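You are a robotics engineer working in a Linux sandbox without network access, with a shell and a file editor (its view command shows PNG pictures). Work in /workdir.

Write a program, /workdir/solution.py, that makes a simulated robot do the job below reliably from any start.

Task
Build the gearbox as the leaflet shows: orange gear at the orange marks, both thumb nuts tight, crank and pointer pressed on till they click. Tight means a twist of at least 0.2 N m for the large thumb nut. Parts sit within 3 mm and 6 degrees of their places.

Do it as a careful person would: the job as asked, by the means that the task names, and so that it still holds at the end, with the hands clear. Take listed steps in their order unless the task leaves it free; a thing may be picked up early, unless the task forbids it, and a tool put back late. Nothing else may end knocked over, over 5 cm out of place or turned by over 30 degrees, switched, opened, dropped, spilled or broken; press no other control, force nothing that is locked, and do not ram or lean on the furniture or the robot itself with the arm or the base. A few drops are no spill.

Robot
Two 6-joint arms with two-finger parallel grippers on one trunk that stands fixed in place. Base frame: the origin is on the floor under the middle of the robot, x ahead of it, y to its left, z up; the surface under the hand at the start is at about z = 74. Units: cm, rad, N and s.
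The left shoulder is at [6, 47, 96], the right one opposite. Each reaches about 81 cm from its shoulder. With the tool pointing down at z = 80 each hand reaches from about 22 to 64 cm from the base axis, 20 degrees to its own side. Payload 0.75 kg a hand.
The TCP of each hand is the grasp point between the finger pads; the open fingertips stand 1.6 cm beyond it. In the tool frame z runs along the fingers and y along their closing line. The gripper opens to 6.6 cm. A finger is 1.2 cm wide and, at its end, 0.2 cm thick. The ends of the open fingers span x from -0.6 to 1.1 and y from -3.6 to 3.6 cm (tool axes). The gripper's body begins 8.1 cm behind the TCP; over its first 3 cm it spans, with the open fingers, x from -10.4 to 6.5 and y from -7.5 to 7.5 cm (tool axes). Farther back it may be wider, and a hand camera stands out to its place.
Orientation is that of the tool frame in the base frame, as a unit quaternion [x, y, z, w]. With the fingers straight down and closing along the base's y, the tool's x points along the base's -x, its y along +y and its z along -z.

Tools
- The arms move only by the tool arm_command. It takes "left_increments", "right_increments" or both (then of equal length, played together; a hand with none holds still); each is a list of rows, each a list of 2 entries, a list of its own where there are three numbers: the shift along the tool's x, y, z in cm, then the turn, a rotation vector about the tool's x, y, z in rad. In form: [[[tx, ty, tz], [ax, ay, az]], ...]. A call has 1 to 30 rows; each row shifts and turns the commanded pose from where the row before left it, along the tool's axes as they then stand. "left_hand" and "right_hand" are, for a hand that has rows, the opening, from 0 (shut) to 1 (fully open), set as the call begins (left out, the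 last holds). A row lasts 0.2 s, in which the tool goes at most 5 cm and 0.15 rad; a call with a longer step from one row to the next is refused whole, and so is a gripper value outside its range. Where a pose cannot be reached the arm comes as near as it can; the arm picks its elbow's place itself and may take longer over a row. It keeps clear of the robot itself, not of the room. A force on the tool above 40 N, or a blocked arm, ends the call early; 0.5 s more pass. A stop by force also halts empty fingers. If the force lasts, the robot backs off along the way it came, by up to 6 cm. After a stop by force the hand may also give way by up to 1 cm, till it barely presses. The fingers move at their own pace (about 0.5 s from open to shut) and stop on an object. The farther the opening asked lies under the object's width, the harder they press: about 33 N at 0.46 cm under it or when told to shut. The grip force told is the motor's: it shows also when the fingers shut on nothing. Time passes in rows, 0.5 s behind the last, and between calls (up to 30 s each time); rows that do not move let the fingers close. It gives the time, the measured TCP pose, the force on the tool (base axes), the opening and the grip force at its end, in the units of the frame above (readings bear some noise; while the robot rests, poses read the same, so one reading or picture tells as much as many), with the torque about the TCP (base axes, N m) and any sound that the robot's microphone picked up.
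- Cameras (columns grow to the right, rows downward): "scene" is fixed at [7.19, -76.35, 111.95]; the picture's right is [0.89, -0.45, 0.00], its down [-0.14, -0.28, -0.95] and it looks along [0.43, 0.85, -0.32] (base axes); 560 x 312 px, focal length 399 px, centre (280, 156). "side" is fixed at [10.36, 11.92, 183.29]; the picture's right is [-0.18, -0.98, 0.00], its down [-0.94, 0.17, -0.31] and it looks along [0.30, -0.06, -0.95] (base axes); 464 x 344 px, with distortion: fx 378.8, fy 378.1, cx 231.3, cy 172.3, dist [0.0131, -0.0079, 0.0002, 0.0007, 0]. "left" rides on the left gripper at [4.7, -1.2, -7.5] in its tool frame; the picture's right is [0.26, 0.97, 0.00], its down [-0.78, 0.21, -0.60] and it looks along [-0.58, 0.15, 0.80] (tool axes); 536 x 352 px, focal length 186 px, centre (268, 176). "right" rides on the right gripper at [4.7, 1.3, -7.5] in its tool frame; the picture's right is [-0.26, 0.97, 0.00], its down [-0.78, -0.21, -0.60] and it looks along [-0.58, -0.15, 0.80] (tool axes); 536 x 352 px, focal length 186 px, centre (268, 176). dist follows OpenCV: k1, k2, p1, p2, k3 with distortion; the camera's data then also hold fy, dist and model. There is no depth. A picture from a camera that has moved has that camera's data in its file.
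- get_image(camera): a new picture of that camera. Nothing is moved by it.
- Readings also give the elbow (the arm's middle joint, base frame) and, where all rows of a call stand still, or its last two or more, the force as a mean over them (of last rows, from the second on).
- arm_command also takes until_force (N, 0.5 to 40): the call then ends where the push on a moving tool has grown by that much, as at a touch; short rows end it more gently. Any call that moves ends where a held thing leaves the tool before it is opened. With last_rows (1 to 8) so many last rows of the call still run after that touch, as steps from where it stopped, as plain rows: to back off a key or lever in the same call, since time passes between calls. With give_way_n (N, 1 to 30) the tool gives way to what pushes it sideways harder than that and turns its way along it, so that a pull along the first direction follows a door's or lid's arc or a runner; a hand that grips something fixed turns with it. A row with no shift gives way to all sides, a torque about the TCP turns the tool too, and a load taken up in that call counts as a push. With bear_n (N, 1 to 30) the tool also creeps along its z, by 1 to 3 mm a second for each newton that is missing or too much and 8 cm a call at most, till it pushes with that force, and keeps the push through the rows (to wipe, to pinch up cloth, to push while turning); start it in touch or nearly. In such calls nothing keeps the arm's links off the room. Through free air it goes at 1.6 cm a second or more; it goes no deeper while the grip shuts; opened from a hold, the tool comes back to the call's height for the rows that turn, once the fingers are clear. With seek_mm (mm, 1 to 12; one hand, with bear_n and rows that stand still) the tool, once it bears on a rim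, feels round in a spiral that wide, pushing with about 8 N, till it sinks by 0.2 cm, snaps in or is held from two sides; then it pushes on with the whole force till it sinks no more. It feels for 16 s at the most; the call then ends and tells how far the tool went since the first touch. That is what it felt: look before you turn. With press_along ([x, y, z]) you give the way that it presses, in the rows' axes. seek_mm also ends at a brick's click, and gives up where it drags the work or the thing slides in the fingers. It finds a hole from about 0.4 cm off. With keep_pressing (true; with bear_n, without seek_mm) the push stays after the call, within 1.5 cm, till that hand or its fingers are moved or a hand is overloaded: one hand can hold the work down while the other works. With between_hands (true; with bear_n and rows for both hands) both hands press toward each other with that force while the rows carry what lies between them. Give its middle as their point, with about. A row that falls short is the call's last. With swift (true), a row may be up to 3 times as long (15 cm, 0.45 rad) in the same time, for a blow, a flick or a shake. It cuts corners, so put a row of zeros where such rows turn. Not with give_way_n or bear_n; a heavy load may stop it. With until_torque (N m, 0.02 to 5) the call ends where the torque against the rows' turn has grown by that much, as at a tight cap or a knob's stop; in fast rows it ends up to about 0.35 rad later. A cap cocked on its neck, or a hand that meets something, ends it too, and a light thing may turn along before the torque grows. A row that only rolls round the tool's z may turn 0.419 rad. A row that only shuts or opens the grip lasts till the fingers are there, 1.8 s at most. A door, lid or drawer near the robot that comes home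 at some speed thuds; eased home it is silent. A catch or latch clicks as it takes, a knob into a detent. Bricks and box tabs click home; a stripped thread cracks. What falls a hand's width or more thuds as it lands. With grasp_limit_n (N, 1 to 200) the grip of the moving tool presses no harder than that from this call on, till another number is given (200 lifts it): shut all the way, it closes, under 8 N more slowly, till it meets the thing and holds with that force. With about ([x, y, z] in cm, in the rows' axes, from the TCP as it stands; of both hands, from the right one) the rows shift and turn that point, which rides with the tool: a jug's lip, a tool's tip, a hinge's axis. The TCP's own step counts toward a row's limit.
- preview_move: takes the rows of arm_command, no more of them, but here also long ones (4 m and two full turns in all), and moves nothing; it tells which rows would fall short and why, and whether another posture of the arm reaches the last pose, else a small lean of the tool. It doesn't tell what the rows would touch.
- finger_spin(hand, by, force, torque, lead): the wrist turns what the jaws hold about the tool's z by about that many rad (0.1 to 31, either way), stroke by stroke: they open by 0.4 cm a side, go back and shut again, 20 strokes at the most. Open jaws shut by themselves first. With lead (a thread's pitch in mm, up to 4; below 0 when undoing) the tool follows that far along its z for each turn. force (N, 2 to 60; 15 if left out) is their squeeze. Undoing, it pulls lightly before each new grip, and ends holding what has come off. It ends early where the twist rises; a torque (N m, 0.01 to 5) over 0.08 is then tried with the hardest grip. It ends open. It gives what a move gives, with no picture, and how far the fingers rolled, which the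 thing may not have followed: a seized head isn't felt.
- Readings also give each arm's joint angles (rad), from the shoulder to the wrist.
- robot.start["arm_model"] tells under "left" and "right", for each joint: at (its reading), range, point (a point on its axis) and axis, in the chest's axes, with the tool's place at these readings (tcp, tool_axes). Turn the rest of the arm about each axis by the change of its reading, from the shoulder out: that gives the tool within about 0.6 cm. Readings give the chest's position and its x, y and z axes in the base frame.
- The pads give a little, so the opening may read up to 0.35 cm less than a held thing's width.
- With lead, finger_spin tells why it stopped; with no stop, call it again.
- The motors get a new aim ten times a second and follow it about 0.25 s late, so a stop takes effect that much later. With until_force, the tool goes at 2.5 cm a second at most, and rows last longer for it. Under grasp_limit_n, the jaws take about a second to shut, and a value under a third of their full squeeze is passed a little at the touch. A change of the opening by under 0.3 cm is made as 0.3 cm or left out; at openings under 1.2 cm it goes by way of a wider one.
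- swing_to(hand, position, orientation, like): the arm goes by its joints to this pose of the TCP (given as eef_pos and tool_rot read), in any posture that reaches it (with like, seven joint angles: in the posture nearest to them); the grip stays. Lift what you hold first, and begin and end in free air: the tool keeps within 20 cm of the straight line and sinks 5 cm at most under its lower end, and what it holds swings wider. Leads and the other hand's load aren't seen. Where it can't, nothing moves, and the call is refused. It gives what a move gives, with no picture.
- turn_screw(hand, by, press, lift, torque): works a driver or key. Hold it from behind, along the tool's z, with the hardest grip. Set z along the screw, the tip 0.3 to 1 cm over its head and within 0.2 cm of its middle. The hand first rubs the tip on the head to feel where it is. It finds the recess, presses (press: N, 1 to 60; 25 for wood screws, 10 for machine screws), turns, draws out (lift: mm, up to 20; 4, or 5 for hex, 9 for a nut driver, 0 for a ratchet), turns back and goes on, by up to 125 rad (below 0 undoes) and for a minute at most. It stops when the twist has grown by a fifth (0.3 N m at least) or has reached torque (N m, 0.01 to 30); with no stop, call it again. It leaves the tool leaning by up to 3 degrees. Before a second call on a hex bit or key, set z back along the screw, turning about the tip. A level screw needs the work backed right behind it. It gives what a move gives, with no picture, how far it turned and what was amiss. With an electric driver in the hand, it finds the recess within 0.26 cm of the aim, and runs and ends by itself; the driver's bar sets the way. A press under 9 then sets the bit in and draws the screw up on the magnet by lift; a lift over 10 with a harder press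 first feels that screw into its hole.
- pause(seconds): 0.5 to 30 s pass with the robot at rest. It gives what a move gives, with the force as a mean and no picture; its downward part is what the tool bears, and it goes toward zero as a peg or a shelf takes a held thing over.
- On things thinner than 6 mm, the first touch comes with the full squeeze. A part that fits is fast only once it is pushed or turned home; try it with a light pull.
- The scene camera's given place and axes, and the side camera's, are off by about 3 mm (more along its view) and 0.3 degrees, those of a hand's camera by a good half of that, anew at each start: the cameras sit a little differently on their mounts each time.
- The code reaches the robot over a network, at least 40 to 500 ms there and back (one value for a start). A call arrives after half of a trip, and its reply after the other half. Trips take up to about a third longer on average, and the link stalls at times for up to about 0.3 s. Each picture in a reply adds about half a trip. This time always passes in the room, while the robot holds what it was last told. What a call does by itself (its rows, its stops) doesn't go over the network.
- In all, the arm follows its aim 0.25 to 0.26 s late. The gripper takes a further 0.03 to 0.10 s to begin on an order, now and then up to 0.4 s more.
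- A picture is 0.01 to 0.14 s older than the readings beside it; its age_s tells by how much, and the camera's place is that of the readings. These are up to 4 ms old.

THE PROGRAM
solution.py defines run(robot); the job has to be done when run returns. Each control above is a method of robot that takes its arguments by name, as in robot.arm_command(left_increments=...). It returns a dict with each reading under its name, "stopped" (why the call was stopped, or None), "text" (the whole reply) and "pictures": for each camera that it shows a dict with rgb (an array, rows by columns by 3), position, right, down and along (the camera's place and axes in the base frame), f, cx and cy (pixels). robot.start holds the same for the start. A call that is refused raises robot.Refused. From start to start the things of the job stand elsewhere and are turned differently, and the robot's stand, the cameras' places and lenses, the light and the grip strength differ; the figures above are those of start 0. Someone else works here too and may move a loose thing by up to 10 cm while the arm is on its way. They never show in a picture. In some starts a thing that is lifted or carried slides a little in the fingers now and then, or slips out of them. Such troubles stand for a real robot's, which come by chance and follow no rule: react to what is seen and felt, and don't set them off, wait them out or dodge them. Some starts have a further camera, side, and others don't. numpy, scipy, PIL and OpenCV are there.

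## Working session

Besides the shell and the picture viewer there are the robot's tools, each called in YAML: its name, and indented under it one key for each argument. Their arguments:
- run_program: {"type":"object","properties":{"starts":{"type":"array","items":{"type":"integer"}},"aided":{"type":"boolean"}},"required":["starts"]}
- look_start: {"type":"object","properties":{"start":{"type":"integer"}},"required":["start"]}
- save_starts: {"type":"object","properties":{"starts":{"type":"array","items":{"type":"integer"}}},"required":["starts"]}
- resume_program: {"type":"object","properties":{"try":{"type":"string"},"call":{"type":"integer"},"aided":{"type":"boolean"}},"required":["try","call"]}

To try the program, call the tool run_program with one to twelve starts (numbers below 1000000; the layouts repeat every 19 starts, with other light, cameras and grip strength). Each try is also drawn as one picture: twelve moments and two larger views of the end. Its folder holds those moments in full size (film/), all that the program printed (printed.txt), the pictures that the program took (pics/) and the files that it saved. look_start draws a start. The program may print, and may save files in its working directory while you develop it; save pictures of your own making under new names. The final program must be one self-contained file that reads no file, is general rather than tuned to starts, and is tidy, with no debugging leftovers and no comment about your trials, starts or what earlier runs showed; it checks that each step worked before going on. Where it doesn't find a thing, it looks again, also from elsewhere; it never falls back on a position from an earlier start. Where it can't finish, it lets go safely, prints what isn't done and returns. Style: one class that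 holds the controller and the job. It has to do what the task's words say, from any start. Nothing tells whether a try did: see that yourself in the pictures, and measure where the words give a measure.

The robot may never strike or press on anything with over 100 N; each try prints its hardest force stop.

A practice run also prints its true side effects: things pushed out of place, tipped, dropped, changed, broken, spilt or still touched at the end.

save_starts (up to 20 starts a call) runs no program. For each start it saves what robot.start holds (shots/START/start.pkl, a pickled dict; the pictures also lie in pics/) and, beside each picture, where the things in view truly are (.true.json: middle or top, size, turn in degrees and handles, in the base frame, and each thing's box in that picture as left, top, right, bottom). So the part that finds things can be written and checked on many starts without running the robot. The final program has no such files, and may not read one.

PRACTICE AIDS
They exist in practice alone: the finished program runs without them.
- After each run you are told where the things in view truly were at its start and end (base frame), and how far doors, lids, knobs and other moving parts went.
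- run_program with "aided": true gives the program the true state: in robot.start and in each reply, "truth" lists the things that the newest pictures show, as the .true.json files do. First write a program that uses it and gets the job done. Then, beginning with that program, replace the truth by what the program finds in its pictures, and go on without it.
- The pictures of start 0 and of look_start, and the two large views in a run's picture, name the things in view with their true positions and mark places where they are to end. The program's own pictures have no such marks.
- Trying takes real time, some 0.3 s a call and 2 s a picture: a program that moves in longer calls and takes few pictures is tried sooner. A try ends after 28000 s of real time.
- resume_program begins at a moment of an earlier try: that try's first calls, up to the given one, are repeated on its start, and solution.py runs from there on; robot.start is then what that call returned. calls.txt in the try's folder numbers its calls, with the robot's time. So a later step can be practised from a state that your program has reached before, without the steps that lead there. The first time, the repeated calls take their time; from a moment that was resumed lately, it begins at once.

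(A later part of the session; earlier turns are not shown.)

View /workdir/view/late_212.png

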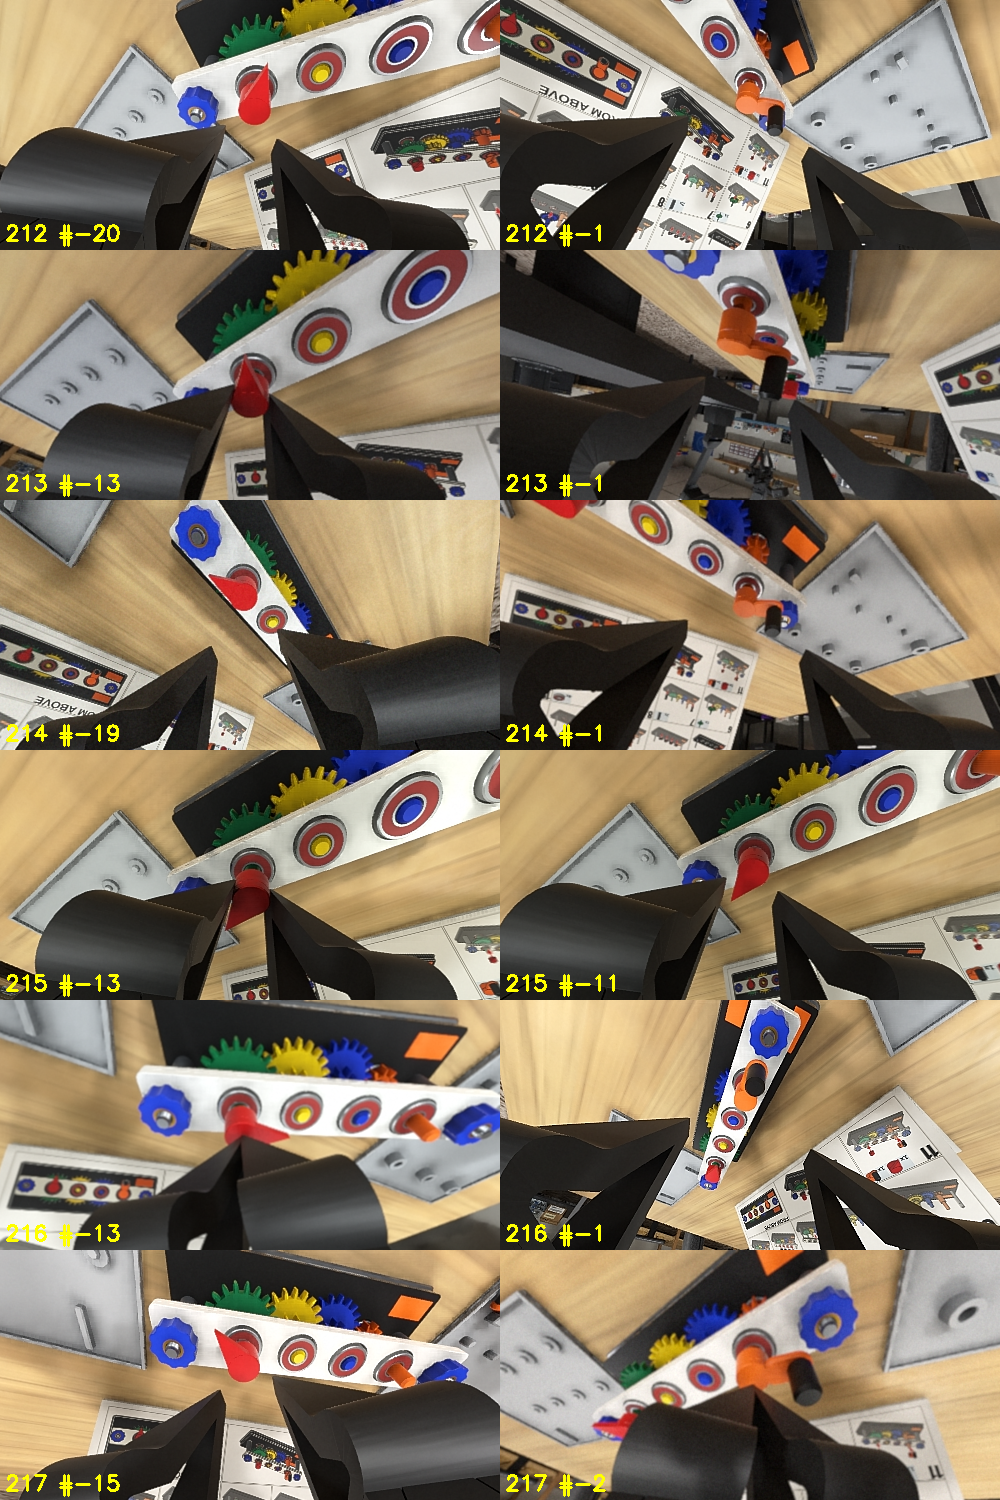

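View /workdir/view/late_218.png

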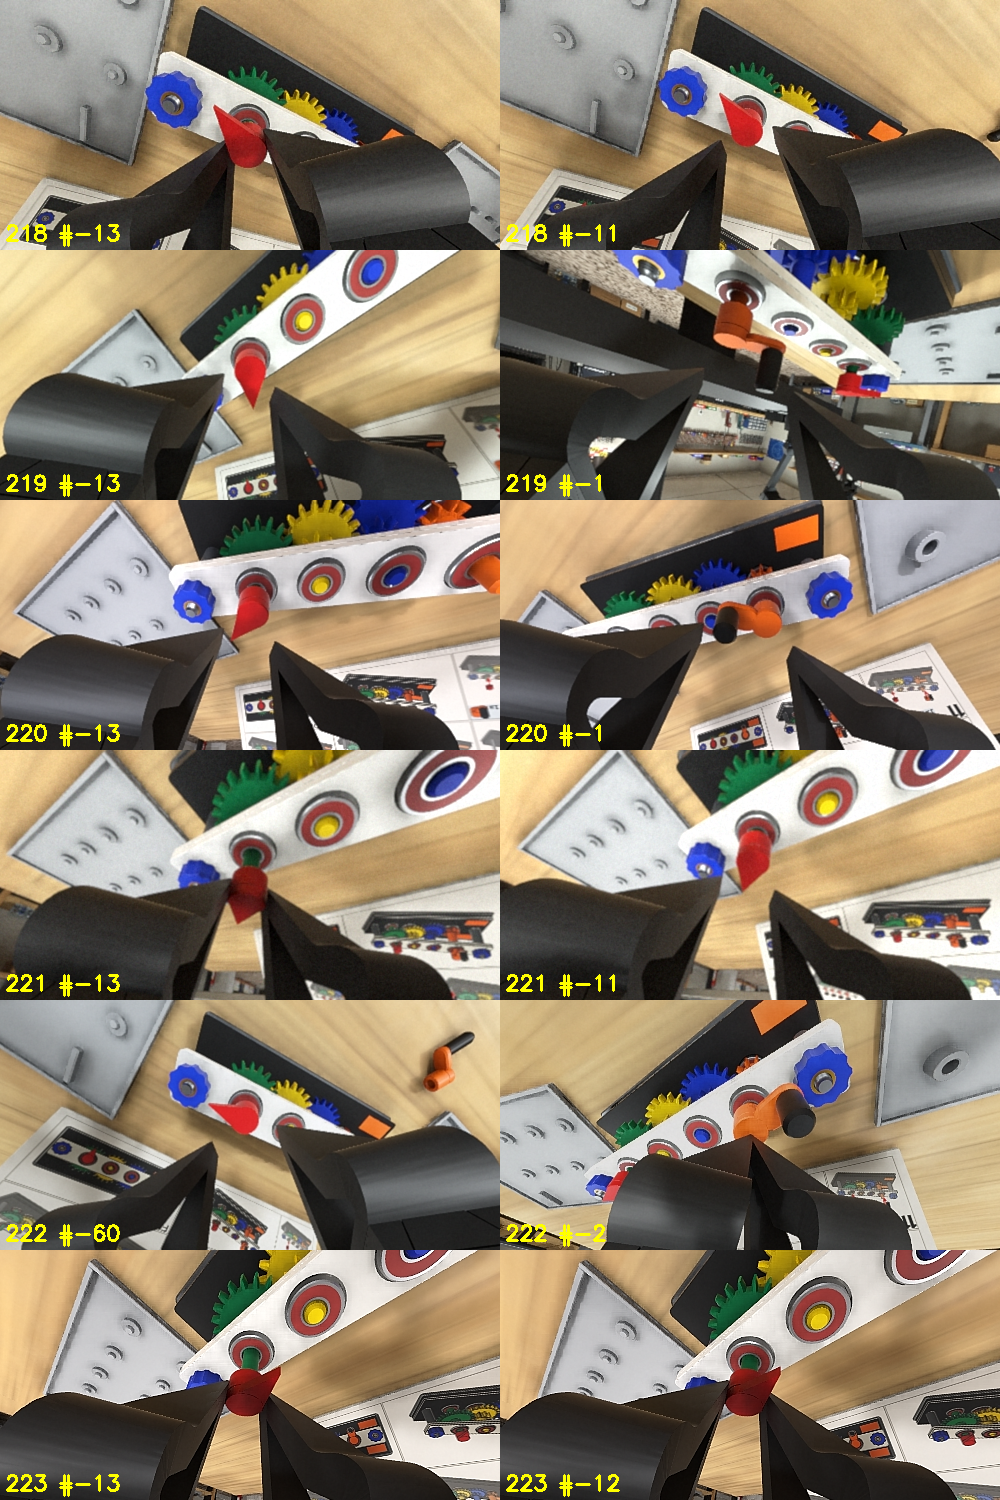

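```bash
cd /workdir; python - <<'E'
import glob,os,cv2,numpy as np
rows=[]
for s,ks in ((223,(-10,-9,-5)),(223,(-4,-3,-2)),(212,(-9,-6,-4))):
    P=sorted(glob.glob(f'/workdir/runs/051_start{s}/pics/*.png'),key=lambda f:int(os.path.basename(f).split('_')[0]))
    t=[]
    for k in ks:
        im=cv2.imread(P[k])[:250,50:490].copy(); cv2.putText(im,f'{s} #{k}',(5,240),0,.7,(0,255,255),2); t.append(im)
    rows.append(np.hstack(t))
cv2.imwrite('view/a.png',np.vstack(rows))
E
for s in 216 221; do echo $s; grep -vE "^[0-9]+ [0-9.]+ s [a-z_]+$" runs/051_start$s/calls.txt | head -12; done; grep -l "In doubt\|Stopped" runs/051_start*/printed.txt; grep -c "slipped" runs/051_start*/printed.txt | grep -v ":0"; grep -c "not where" runs/051_start*/printed.txt | grep -v ":0"; cmp solution.py finals/v2.py && echo unchanged
```

```text
216
221
runs/051_start213/printed.txt:1
runs/051_start214/printed.txt:2
runs/051_start216/printed.txt:1
runs/051_start222/printed.txt:1
runs/051_start213/printed.txt:2
runs/051_start214/printed.txt:1
runs/051_start216/printed.txt:1
runs/051_start219/printed.txt:1
runs/051_start220/printed.txt:1
runs/051_start221/printed.txt:1
runs/051_start222/printed.txt:1
runs/051_start223/printed.txt:1
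unchanged
```

View /workdir/view/a.png

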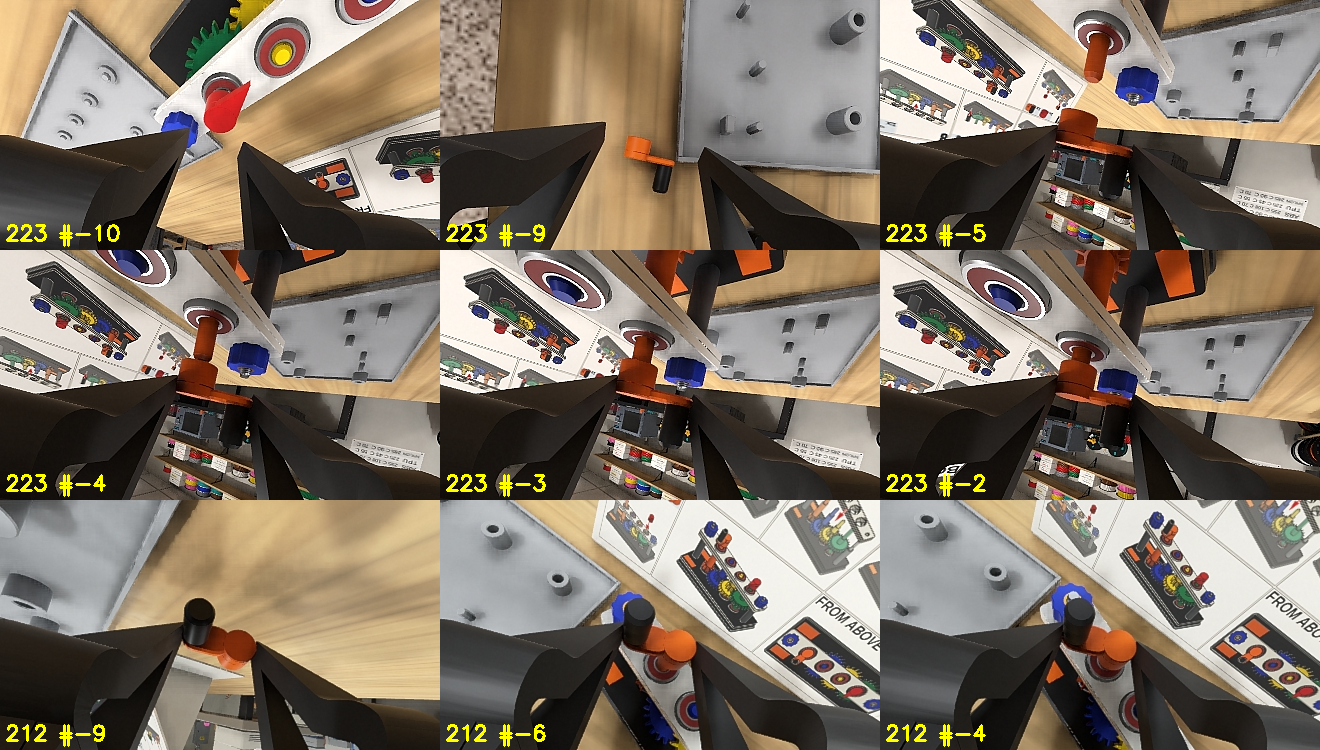

